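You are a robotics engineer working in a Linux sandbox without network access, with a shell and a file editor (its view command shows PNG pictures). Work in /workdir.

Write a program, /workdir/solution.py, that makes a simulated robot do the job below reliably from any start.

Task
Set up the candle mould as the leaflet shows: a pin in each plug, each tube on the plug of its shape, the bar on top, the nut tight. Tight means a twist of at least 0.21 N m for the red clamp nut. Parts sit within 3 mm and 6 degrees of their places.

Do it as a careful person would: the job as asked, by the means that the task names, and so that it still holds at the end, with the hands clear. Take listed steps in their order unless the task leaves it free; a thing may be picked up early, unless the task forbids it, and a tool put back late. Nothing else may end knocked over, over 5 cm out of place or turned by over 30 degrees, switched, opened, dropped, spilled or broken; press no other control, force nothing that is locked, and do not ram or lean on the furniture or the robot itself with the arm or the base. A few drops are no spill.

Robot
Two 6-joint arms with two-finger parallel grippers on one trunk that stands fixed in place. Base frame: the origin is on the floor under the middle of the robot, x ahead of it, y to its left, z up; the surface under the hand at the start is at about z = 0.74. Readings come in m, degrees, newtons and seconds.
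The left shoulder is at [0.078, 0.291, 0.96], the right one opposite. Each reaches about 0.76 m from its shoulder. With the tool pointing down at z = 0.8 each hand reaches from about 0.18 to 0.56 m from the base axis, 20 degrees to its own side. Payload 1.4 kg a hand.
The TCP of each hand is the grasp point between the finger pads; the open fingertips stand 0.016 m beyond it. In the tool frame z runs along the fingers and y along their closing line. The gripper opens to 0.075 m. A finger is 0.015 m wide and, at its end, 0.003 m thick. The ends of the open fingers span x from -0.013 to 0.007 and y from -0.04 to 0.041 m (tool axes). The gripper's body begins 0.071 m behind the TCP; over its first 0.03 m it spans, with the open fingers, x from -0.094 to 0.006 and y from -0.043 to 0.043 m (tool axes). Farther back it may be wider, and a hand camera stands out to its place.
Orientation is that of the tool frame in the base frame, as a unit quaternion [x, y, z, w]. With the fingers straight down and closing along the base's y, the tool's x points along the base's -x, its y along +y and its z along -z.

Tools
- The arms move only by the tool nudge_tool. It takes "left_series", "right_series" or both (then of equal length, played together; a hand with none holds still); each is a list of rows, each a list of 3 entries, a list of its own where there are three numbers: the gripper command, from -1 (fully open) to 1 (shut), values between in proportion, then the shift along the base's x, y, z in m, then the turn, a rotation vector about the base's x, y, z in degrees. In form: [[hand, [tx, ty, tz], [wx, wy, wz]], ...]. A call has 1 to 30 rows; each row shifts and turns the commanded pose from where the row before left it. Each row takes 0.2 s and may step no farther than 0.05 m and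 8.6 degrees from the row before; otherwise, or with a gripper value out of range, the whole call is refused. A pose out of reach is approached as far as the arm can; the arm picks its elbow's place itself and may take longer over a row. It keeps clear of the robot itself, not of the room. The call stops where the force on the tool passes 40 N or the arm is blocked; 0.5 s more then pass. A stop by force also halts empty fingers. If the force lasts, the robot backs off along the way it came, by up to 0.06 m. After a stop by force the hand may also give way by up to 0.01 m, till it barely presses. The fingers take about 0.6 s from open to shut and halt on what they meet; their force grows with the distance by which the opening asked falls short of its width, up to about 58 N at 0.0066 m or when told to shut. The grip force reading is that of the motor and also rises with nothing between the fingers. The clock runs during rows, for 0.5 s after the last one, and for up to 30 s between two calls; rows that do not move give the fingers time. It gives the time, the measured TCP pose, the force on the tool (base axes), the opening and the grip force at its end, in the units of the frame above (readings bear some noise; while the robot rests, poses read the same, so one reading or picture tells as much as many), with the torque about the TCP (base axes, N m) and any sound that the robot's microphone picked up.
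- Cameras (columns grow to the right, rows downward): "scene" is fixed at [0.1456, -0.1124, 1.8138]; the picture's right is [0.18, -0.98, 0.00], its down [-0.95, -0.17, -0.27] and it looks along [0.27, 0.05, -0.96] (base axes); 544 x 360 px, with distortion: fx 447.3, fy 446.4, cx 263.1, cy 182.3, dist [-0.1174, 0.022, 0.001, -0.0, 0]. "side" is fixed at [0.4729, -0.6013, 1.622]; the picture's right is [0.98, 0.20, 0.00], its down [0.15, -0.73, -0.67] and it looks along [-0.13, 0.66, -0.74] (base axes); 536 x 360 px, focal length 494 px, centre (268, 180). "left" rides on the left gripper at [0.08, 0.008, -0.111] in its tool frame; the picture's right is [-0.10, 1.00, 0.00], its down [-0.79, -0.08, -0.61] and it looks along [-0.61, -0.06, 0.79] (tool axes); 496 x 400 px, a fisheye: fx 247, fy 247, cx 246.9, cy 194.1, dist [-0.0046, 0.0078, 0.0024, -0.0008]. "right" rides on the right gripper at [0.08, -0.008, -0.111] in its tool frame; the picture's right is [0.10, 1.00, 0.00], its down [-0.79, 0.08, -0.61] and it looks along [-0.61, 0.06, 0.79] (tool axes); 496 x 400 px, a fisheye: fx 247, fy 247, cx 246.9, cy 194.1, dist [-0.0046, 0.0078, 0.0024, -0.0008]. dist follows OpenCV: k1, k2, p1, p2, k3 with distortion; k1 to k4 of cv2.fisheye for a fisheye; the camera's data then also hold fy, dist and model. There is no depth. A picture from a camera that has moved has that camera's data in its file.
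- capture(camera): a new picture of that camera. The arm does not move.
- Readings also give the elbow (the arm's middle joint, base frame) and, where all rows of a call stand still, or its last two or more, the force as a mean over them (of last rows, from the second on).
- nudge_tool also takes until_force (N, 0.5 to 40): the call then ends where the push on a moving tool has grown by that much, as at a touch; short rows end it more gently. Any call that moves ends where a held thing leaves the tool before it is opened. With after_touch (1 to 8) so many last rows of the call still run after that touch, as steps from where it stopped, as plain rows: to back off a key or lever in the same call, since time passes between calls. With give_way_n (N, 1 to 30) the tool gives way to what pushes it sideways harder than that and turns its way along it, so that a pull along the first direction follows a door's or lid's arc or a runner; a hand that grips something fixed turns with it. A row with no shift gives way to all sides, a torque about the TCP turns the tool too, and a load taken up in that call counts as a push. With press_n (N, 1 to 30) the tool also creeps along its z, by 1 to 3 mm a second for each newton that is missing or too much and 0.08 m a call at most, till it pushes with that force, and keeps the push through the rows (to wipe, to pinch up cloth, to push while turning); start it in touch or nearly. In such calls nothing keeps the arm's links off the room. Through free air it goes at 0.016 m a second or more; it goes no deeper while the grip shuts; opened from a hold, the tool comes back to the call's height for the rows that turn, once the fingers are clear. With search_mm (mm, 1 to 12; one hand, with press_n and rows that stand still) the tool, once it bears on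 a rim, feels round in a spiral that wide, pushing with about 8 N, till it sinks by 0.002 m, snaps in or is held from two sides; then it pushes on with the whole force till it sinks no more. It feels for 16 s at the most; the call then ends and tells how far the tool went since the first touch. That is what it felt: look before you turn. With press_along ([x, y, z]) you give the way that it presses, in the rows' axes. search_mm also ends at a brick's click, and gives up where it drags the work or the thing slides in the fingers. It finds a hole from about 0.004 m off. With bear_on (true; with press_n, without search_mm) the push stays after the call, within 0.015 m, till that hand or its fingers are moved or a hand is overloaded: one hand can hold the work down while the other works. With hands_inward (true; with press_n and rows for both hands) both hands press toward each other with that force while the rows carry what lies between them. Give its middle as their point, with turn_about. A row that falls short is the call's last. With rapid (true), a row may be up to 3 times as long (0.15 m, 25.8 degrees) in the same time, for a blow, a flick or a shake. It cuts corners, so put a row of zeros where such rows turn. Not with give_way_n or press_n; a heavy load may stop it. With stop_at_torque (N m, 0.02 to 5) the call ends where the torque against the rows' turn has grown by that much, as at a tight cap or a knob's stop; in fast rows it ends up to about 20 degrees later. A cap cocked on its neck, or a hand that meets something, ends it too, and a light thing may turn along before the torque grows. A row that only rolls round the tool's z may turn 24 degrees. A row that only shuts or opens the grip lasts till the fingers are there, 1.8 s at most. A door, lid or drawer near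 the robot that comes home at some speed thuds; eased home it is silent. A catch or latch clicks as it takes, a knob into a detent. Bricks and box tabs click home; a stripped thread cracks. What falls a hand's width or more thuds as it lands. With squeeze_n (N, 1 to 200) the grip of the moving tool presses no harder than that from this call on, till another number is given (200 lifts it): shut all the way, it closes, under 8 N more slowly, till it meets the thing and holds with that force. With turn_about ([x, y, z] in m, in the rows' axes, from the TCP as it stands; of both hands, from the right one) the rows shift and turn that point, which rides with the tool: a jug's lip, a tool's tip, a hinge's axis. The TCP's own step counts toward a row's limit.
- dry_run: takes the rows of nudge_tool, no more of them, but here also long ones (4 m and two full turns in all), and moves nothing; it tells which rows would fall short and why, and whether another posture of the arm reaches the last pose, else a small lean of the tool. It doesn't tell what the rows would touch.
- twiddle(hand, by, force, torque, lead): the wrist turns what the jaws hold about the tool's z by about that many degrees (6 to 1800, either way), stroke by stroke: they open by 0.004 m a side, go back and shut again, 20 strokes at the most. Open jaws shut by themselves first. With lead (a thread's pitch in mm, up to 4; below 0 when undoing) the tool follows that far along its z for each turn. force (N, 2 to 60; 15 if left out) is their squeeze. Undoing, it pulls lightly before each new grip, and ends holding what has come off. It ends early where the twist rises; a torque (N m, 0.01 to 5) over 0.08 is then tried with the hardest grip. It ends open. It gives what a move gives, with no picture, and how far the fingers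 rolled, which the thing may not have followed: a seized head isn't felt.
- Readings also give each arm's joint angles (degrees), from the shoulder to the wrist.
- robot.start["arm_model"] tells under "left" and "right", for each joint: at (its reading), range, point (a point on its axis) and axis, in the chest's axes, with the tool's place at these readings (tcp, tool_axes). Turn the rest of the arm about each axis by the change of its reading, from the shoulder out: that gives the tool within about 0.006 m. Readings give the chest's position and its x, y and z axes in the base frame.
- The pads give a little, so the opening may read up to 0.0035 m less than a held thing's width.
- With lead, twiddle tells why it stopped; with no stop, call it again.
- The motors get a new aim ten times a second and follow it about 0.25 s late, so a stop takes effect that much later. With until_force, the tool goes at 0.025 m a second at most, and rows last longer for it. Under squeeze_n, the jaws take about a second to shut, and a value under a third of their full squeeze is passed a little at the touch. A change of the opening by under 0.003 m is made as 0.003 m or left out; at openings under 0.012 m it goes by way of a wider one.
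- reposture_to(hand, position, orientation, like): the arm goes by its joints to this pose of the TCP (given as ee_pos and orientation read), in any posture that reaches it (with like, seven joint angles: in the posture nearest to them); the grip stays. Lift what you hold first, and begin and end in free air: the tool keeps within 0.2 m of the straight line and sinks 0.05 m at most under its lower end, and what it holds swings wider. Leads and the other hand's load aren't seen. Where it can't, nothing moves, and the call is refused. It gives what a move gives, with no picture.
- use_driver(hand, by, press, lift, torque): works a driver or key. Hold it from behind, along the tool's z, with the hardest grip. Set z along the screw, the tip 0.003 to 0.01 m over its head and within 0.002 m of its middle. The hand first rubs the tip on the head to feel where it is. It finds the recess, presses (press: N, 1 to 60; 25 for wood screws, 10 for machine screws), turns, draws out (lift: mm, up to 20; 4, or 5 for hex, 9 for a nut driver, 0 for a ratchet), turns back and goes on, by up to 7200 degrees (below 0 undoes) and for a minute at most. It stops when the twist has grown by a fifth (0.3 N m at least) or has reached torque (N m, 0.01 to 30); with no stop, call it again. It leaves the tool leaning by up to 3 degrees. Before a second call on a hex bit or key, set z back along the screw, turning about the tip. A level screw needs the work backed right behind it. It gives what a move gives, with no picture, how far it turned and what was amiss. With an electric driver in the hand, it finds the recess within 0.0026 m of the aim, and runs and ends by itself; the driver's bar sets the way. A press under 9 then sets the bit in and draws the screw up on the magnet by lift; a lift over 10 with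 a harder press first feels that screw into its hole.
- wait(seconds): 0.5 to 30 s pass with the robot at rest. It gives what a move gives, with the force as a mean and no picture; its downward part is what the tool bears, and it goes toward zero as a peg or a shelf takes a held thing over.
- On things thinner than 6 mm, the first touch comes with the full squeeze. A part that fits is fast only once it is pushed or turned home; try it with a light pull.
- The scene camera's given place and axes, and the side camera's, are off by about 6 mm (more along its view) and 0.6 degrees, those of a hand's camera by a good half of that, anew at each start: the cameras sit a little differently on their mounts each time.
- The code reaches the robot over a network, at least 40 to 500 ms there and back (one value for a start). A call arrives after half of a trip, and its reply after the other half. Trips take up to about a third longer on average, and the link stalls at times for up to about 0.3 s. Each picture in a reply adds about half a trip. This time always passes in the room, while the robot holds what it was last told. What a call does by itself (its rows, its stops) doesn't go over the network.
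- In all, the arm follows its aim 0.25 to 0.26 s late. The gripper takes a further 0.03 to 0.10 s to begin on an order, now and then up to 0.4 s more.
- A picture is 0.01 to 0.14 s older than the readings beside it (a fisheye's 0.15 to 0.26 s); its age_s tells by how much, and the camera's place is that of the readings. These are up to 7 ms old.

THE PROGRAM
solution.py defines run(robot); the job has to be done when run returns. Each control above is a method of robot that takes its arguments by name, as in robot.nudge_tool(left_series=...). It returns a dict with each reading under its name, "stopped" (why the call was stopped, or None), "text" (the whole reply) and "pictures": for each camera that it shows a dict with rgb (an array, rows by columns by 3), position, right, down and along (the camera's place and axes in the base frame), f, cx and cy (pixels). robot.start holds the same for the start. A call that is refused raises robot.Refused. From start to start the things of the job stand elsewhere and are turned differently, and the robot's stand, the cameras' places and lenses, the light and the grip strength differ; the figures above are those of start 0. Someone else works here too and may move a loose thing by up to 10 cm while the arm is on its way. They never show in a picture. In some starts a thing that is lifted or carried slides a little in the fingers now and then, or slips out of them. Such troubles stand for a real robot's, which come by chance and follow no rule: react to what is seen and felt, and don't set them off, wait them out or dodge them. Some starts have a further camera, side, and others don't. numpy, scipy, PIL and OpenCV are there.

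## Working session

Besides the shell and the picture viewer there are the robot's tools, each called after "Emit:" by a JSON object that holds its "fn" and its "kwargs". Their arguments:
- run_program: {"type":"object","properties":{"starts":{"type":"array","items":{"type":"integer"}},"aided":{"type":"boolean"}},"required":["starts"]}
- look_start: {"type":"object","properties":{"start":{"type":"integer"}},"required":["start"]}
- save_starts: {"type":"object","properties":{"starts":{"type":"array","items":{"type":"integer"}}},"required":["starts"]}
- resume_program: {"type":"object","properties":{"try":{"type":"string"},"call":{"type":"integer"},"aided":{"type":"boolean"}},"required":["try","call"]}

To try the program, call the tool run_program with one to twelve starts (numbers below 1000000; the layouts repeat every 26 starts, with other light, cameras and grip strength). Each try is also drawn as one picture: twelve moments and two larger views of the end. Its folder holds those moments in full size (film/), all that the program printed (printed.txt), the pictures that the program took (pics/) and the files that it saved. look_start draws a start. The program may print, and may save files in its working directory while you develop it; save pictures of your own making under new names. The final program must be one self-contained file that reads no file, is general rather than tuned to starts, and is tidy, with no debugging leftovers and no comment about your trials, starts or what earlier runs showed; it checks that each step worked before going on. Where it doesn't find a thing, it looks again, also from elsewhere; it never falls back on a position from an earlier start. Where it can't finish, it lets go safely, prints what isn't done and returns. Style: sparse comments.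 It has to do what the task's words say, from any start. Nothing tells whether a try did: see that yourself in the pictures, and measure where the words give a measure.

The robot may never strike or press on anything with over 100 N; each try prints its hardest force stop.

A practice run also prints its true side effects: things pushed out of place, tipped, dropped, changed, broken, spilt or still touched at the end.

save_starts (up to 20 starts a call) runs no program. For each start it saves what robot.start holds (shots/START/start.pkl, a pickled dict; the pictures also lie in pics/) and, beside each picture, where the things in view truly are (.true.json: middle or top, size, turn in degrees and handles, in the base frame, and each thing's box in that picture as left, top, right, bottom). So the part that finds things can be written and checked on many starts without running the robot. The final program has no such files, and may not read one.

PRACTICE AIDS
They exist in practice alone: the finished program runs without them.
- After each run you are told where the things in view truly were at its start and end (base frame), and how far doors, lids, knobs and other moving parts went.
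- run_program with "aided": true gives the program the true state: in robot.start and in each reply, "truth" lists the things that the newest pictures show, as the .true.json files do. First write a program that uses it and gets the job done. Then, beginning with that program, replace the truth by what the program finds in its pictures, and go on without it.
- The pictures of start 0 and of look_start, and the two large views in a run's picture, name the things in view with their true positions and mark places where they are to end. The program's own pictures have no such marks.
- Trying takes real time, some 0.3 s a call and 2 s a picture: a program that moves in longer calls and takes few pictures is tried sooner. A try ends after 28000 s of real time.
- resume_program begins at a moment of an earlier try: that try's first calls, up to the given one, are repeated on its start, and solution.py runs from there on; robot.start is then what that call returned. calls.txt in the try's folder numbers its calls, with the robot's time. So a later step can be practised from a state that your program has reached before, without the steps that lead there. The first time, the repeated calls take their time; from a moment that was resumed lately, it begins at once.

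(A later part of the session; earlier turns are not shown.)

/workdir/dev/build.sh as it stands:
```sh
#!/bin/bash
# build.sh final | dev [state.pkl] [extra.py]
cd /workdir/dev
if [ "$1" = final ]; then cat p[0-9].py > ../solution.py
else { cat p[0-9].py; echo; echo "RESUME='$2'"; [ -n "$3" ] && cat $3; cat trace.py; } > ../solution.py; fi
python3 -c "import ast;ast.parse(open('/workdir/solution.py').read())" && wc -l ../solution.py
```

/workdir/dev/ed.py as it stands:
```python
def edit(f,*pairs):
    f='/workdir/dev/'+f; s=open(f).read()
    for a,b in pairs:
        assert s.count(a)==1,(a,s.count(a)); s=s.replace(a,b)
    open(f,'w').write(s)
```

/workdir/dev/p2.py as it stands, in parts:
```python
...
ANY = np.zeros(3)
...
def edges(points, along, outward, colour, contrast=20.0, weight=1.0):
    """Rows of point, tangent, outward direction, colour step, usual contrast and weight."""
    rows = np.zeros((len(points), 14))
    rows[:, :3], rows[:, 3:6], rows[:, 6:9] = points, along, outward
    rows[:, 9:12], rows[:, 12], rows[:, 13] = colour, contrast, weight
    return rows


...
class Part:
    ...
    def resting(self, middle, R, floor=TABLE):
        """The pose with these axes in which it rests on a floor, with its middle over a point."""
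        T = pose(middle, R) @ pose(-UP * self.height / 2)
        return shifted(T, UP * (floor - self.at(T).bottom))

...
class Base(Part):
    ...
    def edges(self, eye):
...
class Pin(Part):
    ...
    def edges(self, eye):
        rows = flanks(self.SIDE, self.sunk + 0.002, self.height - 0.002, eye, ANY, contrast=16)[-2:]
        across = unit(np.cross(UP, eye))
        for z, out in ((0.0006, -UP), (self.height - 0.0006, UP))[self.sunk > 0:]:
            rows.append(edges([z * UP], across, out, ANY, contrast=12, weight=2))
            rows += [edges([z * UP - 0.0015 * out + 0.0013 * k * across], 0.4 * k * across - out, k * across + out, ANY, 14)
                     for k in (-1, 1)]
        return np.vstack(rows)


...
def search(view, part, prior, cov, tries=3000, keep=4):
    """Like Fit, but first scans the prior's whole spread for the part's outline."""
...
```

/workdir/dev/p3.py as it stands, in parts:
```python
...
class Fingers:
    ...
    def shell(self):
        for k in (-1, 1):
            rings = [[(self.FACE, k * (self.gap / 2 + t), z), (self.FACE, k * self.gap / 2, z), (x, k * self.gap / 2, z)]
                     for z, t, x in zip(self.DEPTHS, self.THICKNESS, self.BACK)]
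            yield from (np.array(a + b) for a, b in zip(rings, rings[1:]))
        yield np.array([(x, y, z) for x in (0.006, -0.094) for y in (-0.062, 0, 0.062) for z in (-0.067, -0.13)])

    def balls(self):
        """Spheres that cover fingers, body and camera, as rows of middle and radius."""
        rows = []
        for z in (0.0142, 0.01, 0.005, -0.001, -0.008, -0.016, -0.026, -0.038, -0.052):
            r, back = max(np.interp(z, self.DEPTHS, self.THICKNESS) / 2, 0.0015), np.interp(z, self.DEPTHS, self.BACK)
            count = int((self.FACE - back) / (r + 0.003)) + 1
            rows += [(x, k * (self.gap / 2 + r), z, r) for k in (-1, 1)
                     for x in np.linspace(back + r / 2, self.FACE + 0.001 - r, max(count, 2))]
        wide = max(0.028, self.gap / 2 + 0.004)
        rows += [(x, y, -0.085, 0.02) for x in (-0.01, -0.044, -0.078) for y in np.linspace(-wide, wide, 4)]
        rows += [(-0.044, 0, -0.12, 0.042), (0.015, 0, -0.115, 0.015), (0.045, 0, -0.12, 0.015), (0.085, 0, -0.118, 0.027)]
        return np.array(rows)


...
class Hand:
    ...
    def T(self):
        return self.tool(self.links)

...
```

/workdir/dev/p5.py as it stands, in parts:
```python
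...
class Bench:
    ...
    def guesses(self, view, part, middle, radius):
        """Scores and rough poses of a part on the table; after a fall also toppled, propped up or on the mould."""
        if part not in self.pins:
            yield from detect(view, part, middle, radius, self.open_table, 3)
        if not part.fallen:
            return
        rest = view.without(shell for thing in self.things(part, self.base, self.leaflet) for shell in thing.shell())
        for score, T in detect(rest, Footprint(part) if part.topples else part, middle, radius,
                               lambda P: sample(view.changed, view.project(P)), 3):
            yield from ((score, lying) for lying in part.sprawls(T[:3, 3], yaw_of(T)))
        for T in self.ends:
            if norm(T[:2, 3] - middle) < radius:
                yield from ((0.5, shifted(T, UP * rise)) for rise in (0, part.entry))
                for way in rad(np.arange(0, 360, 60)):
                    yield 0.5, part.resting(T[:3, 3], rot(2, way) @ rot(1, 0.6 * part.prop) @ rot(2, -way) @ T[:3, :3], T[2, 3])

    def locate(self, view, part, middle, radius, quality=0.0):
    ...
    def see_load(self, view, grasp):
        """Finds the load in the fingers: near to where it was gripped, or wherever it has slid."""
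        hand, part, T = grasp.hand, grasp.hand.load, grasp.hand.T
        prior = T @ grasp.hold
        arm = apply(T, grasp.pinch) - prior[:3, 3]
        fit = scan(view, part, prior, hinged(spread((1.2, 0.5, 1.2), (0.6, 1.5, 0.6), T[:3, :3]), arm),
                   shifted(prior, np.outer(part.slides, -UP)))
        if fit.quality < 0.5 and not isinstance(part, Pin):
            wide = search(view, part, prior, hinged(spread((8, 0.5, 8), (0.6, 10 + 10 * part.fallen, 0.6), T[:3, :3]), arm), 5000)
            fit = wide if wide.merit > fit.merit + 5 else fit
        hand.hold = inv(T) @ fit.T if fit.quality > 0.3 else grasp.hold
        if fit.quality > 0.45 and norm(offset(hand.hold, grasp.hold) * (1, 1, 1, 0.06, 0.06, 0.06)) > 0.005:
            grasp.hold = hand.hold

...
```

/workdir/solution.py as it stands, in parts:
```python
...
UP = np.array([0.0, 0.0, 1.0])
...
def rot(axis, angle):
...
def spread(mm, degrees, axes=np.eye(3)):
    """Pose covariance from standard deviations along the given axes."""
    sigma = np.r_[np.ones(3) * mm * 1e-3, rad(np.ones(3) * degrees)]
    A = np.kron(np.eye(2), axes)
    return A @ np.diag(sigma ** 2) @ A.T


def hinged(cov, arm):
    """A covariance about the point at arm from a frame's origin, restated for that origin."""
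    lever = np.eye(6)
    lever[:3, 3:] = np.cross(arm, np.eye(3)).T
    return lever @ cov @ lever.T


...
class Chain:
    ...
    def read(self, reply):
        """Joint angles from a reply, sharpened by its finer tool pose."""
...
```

```bash
cd /workdir/dev; sed -n 331,650p p5.py
```

```text
    @staticmethod
    def grips(hand, part):
        return hand.gap > max(2 * part.half.min() - 0.006, 0.0008)

    def check(self, grasp, load=True, base=True):
        hand = grasp.hand
        if not self.grips(hand, hand.load):
            raise Trouble('the %s slipped out of the fingers' % hand.load.name)
        view = hand.look() if load or base else None
        if load:
            self.see_load(view, grasp)
        if base:
            self.see_base(view)

    def over(self, grasp, height, aside=(0, 0), yaw=0.0):
        """The tool's pose that holds its load at a height above the goal."""
        return self.base.T @ shifted(grasp.goal, (*aside, height)) @ flat(0, 0, yaw, 0) @ inv(grasp.hand.hold)

    def remaining(self, grasp):
        """The load's shift and turn from its goal, in the mould's axes."""
        return offset(inv(self.base.T) @ grasp.hand.T @ grasp.hand.hold, grasp.goal)

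    def stray(self, grasp):
        return norm(self.remaining(grasp)[:2])

    def aim(self, grasp, height, tolerance, aside=(0, 0)):
        grasp.hand.settle(self.over(grasp, height, aside), tolerance, grasp.hand.hold[:3, 3], 0.008)

    def push(self, grasp, height, aside=(0, 0)):
        """Lowers the load toward a height; the soft arm presses lightly on whatever is in the way."""
        grasp.hand.line(self.over(grasp, height, aside), 0.003, free=False)
        return self.remaining(grasp)[2]

    def release(self, part, grasp):
        hand = grasp.hand
        part.T, part.fallen, self.grasp = hand.T @ hand.hold, bool(lean_of(grasp.goal) > rad(10)), None
        hand.carry(None)
        hand.follow([hand.links], free=False)
        hand.set_gap(parting_gap(grasp.width))
        hand.line(shifted(hand.T, UP * max(0.05, part.top + 0.04 - hand.T[2, 3])), 0.008)

    def put_down(self, grasp):
        hand, part = grasp.hand, grasp.hand.load
        self.travel(hand, hand.joints(self.over(grasp, 0.045)))
        self.check(grasp, base=False)
        self.aim(grasp, 0.022, 0.002)
        self.push(grasp, -0.006)
        self.release(part, grasp)
        part.lost = self.track(hand.look(), part) is False

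    def put_back(self, grasp):
        grasp.goal, grasp.aside = inv(self.base.T) @ grasp.origin, True
        self.put_down(grasp)

    def move_aside(self, part, obstacles, cost):
        """Moves a part to a spot from which it can be set in place at less than this cost."""
        self.engage(None)
        view = self.scene().without(part.shell())
        for lying in [False] * isinstance(part, (Tube, Bar, Nut)) + [True] * (part.fallen and part.topples):
            plans = []
            for spot in self.free_spots(view, part, obstacles, lying):
                moved = part.at(spot)
                moved.fallen = lying
                onward = self.choose(moved, self.base.T @ part.place, obstacles).cost if len(plans) < 4 else np.inf
                if onward < min(cost - 2, self.AWKWARD * (1 + lying)):
                    plans.append((onward + self.choose(part, spot, self.things(part), True).cost, spot))
            total, spot = min(plans, key=lambda plan: plan[0], default=(np.inf, None))
            if total < 2 * cost:
                part.moves += 1
                return self.put_down(self.pick(part, spot, True))


# ---------------------------------------------------------------- the job

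class Job(Cell):
    STROKE, TIGHT, TRIES = rad(15) * Nut.sweep, 0.35, 7
    ROCK = np.clip(1.4 * np.sin(np.linspace(0, 2 * np.pi, 27)[1:]), -1, 1)

    def prepare(self):
        for hand in self.hands:
            self.park(hand)
        self.survey()
        for hand in self.hands:
            if not hand.calibrated:
                self.calibrate(hand)
        for part in self.tubes + [self.block, self.bar, self.nut]:
            if part.lost:
                self.find(part)
        pins = sorted(self.pins, key=lambda pin: pin.T[0, 3])
        for pin, x in zip(pins, sorted(Base.SEATS, key=lambda x: -x * self.base.T[0, 0])):
            pin.place = pose((x, 0, Base.PLUG_TOP - Base.HOLE_DEPTH))
        self.order = pins + [self.tubes[k] for k in (1, 2, 0, 3)] + [self.bar, self.nut]

    def in_the_way(self, part):
        """What will stand round a part when its turn comes."""
        before = self.order[:self.order.index(part)]
        return [other.at(self.base.T @ other.place) for other in before] + self.things(part, *before)

    def review(self):
        """Follows things that were moved, and moves parts aside that would be hard to get at in their turn."""
        view = self.scene()
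        for part in self.loose():
            if not part.lost:
                self.track(view, part)
        for part in self.loose():
            if part.lost:
                self.find(part)
        for part in self.loose():
            if part.place is not None:
                obstacles = self.in_the_way(part)
                cost = self.choose(part, self.base.T @ part.place, obstacles).cost
                if cost > self.AWKWARD * (1 + part.moves) and part.moves < 4:
                    self.move_aside(part, obstacles, cost)

    def fetch(self, part):
        """Brings a part to above its place."""
        if self.grasp is not None and self.grasp.aside:
            self.put_down(self.grasp)
        if self.grasp is None:
            self.review()
            self.pick(part, self.base.T @ part.place)
        grasp = self.grasp
        self.travel(grasp.hand, grasp.hand.joints(self.over(grasp, part.rise, (0, part.peek))))
        self.check(grasp)
        return grasp

    def turn(self, grasp, height, angles, press=0.0, sway=0.0):
        """Turns the load through these angles about its axis, with a force down and one that circles sideways."""
        hand, phases = grasp.hand, np.linspace(0, 6 * np.pi, len(angles))
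        sway = sway * ramp(np.sin(phases / 6), 0, 0.4)
        forces = np.c_[sway * np.cos(phases), sway * np.sin(phases), 0 * phases - press]
        path = [hand.pushing(self.over(grasp, height, yaw=yaw), hand.hold[:3, 3], force)
                for yaw, force in zip(angles, forces)]
        hand.follow(path + path[-1:], free=False)
        return self.remaining(grasp)[2]

    def offers(self, grasp, count):
        """Lowers the load again and again at points round its goal, and yields how high it stays each time.

        If none of the tries is taken up, the load goes back to the table for a fresh grip.
        """
        part, upstream = grasp.hand.load, np.zeros(2)
        for k in range(count):
            aside = upstream + part.leeway * np.sqrt(k / 8) * np.array([np.cos(2.4 * k), np.sin(2.4 * k)])
            self.aim(grasp, part.entry + 0.01, 0.003)
            if part.peek:
                self.aim(grasp, part.entry + 0.009, 0.003, (0, part.peek))
            self.check(grasp, load=part not in self.pins)
            self.aim(grasp, part.entry + 0.004, 0.001, aside)
            height = self.push(grasp, part.entry - 0.009, aside)
            if part in self.pins and height > part.entry + 0.004:
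                # Seen along its length, a pin hardly shows a slide, but it touches down early.
                grasp.hold = grasp.hold @ pose(UP * (part.entry - height))
                raise Trouble('the pin slid in the fingers')
            # Pressed on a rim, the load skids one way; from the other side it will skid over its place.
            upstream = np.clip(0.45 * (aside - self.remaining(grasp)[:2]), -0.003, 0.003)
            yield height
        if grasp.origin[2, 3] < TABLE + 0.005:
            self.aim(grasp, part.rise, 0.005)
            self.put_back(grasp)
        raise Trouble('the %s does not go home' % part.name)

    def sink(self, grasp, height):
        """Presses the load on down, and stirs it where it hangs, as the bar does on a leaning pin."""
        part = grasp.hand.load
        for k in range(part.stirs + 1):
            if k:
                height = self.turn(grasp, height, rad(4) * self.ROCK * (-1) ** k, 3, 2.5)
            if height < 0.7 * part.entry:
                for _ in range(2):
                    height = self.push(grasp, max(height - 0.012, -0.005)) if height > 0.0015 else height
                if height < 0.005:
                    return self.stray(grasp) < 0.008 and abs(self.remaining(grasp)[5]) < part.skew
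            elif k and height > part.entry - 0.001:
                break
        return False

    def leave(self, part, grasp, height=0.0):
        """Lets go of a part on the mould, and makes sure that it sits at this height above its place."""
        self.release(part, grasp)
        part.place, part.seat, part.doubt = grasp.goal, shifted(grasp.goal, UP * height), part.play()
        for _ in range(2):
            view = grasp.hand.look()
            self.see_base(view)
            if self.see_seated(view, part, np.arange(0.006, 0.022, 0.003)):
                break
            grasp.hand.line(shifted(grasp.hand.T, (-0.02, 0, 0.02)))
        else:
            part.seat, part.lost = None, True
            raise Trouble('the %s is not on the mould' % part.name)
        miss = offset(part.seat, part.place)
        if miss[2] > height + 0.004 or abs(miss[5]) > 3 * part.skew:
            raise Trouble('the %s does not sit right' % part.name)

    def set_part(self, part):
        grasp = self.fetch(part)
        for height in self.offers(grasp, 8):
            if self.sink(grasp, height):
                break
        if part in self.pins:
            part.sunk = Base.HOLE_DEPTH
        self.leave(part, grasp)
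        part.seat = part.place

    def start_nut(self, nut):
        grasp, stroke = self.fetch(nut), np.linspace(0, -self.STROKE, 14)
        for height in self.offers(grasp, 12):
            if height > 0.0105 and self.stray(grasp) < 0.0025:
                height = self.turn(grasp, height, -rad(20) * np.abs(self.ROCK), 3.5)
            if height < 0.0105 and self.stray(grasp) < 0.005:
                pulled = self.turn(grasp, self.turn(grasp, height, stroke, 3), stroke[-1:], -3)
                if pulled < Nut.THREAD_START + 0.0035:
                    self.turn(grasp, pulled, stroke[-1:])
                    return self.leave(nut, grasp, Nut.THREAD_START)
                grasp.hand.line(shifted(grasp.hand.T, 0.012 * UP))

    def spin(self, grasp, height, idle):
        """One quick stroke on the gripped nut. Tells whether it ran freely."""
        hand, gap = grasp.hand, grasp.hand.gap
        self.turn(grasp, height, np.linspace(0, -self.STROKE, 14))
        idle.append(hand.twist)
        return abs(hand.gap - gap) < 0.001 and self.stray(grasp) < 0.005 and hand.twist < 0.2

    def wring(self, grasp, height, idle):
        """One stroke in steps, with the twist read at rest after each. Tells whether the nut is tight."""
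        hand, angle, twist = grasp.hand, 0.0, 0.0
        while angle > -self.STROKE and twist < self.TIGHT:
            step = min((self.TIGHT + 0.08 - twist) / Nut.FIRMNESS, rad(18), self.STROKE + angle + 1e-6)
            self.turn(grasp, height, angle - step * np.array([1 / 3, 2 / 3, 1]))
            if not self.grips(hand, self.nut) or self.stray(grasp) > 0.006:
                raise Trouble('the fingers slid off the nut')
            angle, twist = angle - step, hand.twist - np.median(idle)
        return twist >= self.TIGHT

    def tighten(self, nut):
        grasp = self.approach(nut, self.base.T @ nut.place)
        hand, idle = grasp.hand, [0.07]
        hand.hold, height = grasp.hold, np.clip(nut.seat[2, 3] - nut.place[2, 3], 0, Nut.THREAD_START)
        free = True
        for _ in range(36):
            free &= height > Nut.PITCH
            self.aim(grasp, height, 0.0016)
            hand.set_gap(0, squeeze_n=nut.squeeze if free else 200)
            if not self.grips(hand, nut):
                raise Trouble('the fingers missed the nut')
            if free:
                free = self.spin(grasp, height, idle)
            elif self.wring(grasp, height, idle):
                return self.leave(nut, grasp)
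            if not self.grips(hand, nut):
                raise Trouble('the fingers slid off the nut')
            height = max(height - Nut.PITCH * self.STROKE / (2 * np.pi), 0)
            nut.seat = shifted(nut.place, UP * height)
            hand.set_gap(parting_gap(grasp.width))
            self.turn(grasp, height, np.linspace(-self.STROKE, 0, 14))
        raise Trouble('the nut does not get tight')

    def recover(self):
        """Notes a part that has left the fingers, and lifts the hand clear."""
        hand = self.active
        if hand is None:
            return
        part = hand.load
        if part is not None:
            hand.set_gap(0)
            if not self.grips(hand, part):
                self.ends = self.grasp.origin, self.base.T @ self.grasp.goal
                part.T, part.lost, part.fallen, self.grasp = levelled(hand.T @ hand.hold), True, True, None
                hand.carry(None)
        elif hand.grip > 0.9:
            hand.set_gap(hand.gap + 0.014)
        hand.line(shifted(hand.T, UP * max(0.03, TABLE + 0.2 - hand.T[2, 3])), 0.008, free=False)

    def steps(self):
        yield 'finding the parts', self.prepare
        for part in self.order[:-1]:
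            yield 'setting the ' + part.name, self.set_part, part
        yield 'starting the nut', self.start_nut, self.nut
        yield 'tightening the nut', self.tighten, self.nut
        yield 'parking the hands', self.engage, None

    def attempt(self, step, *parts):
        for k in range(self.TRIES):
            try:
                if k:
                    self.recover()
                return step(*parts)
            except Trouble:
                if k == self.TRIES - 1:
                    raise

    def let_go(self):
        """Puts back what is held, or else sets it down right below."""
        grasp = self.grasp
        with suppress(Trouble):
            self.put_back(grasp)
        if self.grasp is not None:
            hand = grasp.hand
            drop = hand.load.at(hand.T @ hand.hold).bottom - TABLE
            hand.line(shifted(hand.T, -UP * (drop + 0.005)), 0.004, free=False, until_force=6)
            self.release(hand.load, grasp)

    def give_up(self):
        with suppress(Trouble):
            self.recover()
            if self.grasp is not None:
                self.let_go()
            self.engage(None)


def run(robot):
    job = Job(robot)
    for name, *step in job.steps():
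        try:
            job.attempt(*step)
        except Trouble as trouble:
            print('Not done: %s and what comes after it, as %s.' % (name, trouble))
            return job.give_up()
    print('The mould is set up and the nut is tight.')
```

```bash
cd /workdir/dev; ./build.sh final; python3 - <<'E'
import ast,re,collections
src=open('/workdir/solution.py').read()
t=ast.parse(src)
names=collections.Counter(re.findall(r'[A-Za-z_][A-Za-z_0-9]*',src))
defs=set()
for n in ast.walk(t):
    if isinstance(n,(ast.FunctionDef,ast.ClassDef)): defs.add(n.name)
    if isinstance(n,ast.Name) and isinstance(n.ctx,ast.Store): defs.add(n.id)
    if isinstance(n,ast.Attribute) and isinstance(n.ctx,ast.Store): defs.add(n.attr)
loads=collections.Counter()
for n in ast.walk(t):
    if isinstance(n,ast.Name) and isinstance(n.ctx,ast.Load): loads[n.id]+=1
    if isinstance(n,ast.Attribute) and isinstance(n.ctx,ast.Load): loads[n.attr]+=1
print('never loaded:',[d for d in defs if not loads[d]])
# unused params / locals per function
for f in ast.walk(t):
    if isinstance(f,ast.FunctionDef):
        L={n.id for n in ast.walk(f) if isinstance(n,ast.Name) and isinstance(n.ctx,ast.Load)}
        S={n.id for n in ast.walk(f) if isinstance(n,ast.Name) and isinstance(n.ctx,ast.Store)}
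        A={a.arg for a in f.args.args}
        u=[x for x in (S|A)-L if x not in('self','_')]
        if u: print(f.name,f.lineno,u)
print([ (i+1,len(l)) for i,l in enumerate(src.splitlines()) if len(l)>120])
print([l for l in src.splitlines() if '#' in l])
E
```

```text
1908 ../solution.py
never loaded: ['run', '_']
width 373 ['side']
pinches 462 ['tilt']
pinches 489 ['tilt']
edges 629 ['eye']
__init__ 743 ['P']
edges 887 ['eye']
[(472, 124), (900, 121), (915, 123), (1322, 128), (1417, 130)]
['# ---------------------------------------------------------------- geometry', '# ---------------------------------------------------------------- cameras', '# ---------------------------------------------------------------- what the parts look like', '# ---------------------------------------------------------------- finding parts in pictures', '# ---------------------------------------------------------------- arms', '        # Folded any tighter, the forearm meets the shoulder.', "    # Error terms: joint offsets, sag under load, the tool's seat and the shoulder's seat.", '# ---------------------------------------------------------------- planning', '    # Only the fingers and their load may come down to the table.', '# ---------------------------------------------------------------- the map of the kit', '# ---------------------------------------------------------------- moving parts about', '# ---------------------------------------------------------------- the job', '                # Seen along its length, a pin hardly shows a slide, but it touches down early.', '            # Pressed on a rim, the load skids one way; from the other side it will skid over its place.']
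```

```bash
cd /workdir/dev; cp -r . /tmp/dev_ctx10_bak 2>/dev/null; PYTHONPATH=. python3 - <<'E'
from ed import edit
edit('p2.py',("""            rows += [edges([z * UP - 0.0015 * out + 0.0013 * k * across], 0.4 * k * across - out, k * across + out, ANY, 14)
                     for k in (-1, 1)]
""","""            rows += [edges([z * UP - 0.0015 * out + 0.0013 * side], 0.4 * side - out, side + out, ANY, 14)
                     for side in (-across, across)]
"""))
edit('p3.py',("""            rings = [[(self.FACE, k * (self.gap / 2 + t), z), (self.FACE, k * self.gap / 2, z), (x, k * self.gap / 2, z)]
""","""            pad = k * self.gap / 2
            rings = [[(self.FACE, pad + k * t, z), (self.FACE, pad, z), (x, pad, z)]
"""),
("""        rows += [(-0.044, 0, -0.12, 0.042), (0.015, 0, -0.115, 0.015), (0.045, 0, -0.12, 0.015), (0.085, 0, -0.118, 0.027)]
        return np.array(rows)
""","""        rows += [(-0.044, 0, -0.12, 0.042), (0.015, 0, -0.115, 0.015), (0.045, 0, -0.12, 0.015)]
        return np.array(rows + [(0.085, 0, -0.118, 0.027)])
"""))
edit('p5.py',("""                    yield 0.5, part.resting(T[:3, 3], rot(2, way) @ rot(1, 0.6 * part.prop) @ rot(2, -way) @ T[:3, :3], T[2, 3])
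""","""                    tip = rot(2, way) @ rot(1, 0.6 * part.prop) @ rot(2, -way)
                    yield 0.5, part.resting(T[:3, 3], tip @ T[:3, :3], T[2, 3])
"""),
("""            wide = search(view, part, prior, hinged(spread((8, 0.5, 8), (0.6, 10 + 10 * part.fallen, 0.6), T[:3, :3]), arm), 5000)
""","""            slid = spread((8, 0.5, 8), (0.6, 10 + 10 * part.fallen, 0.6), T[:3, :3])
            wide = search(view, part, prior, hinged(slid, arm), 5000)
"""))
E
./build.sh final; awk 'length>120' ../solution.py; cp ../solution.py /workdir/dev/final_a.py
```

```text
1911 ../solution.py
```

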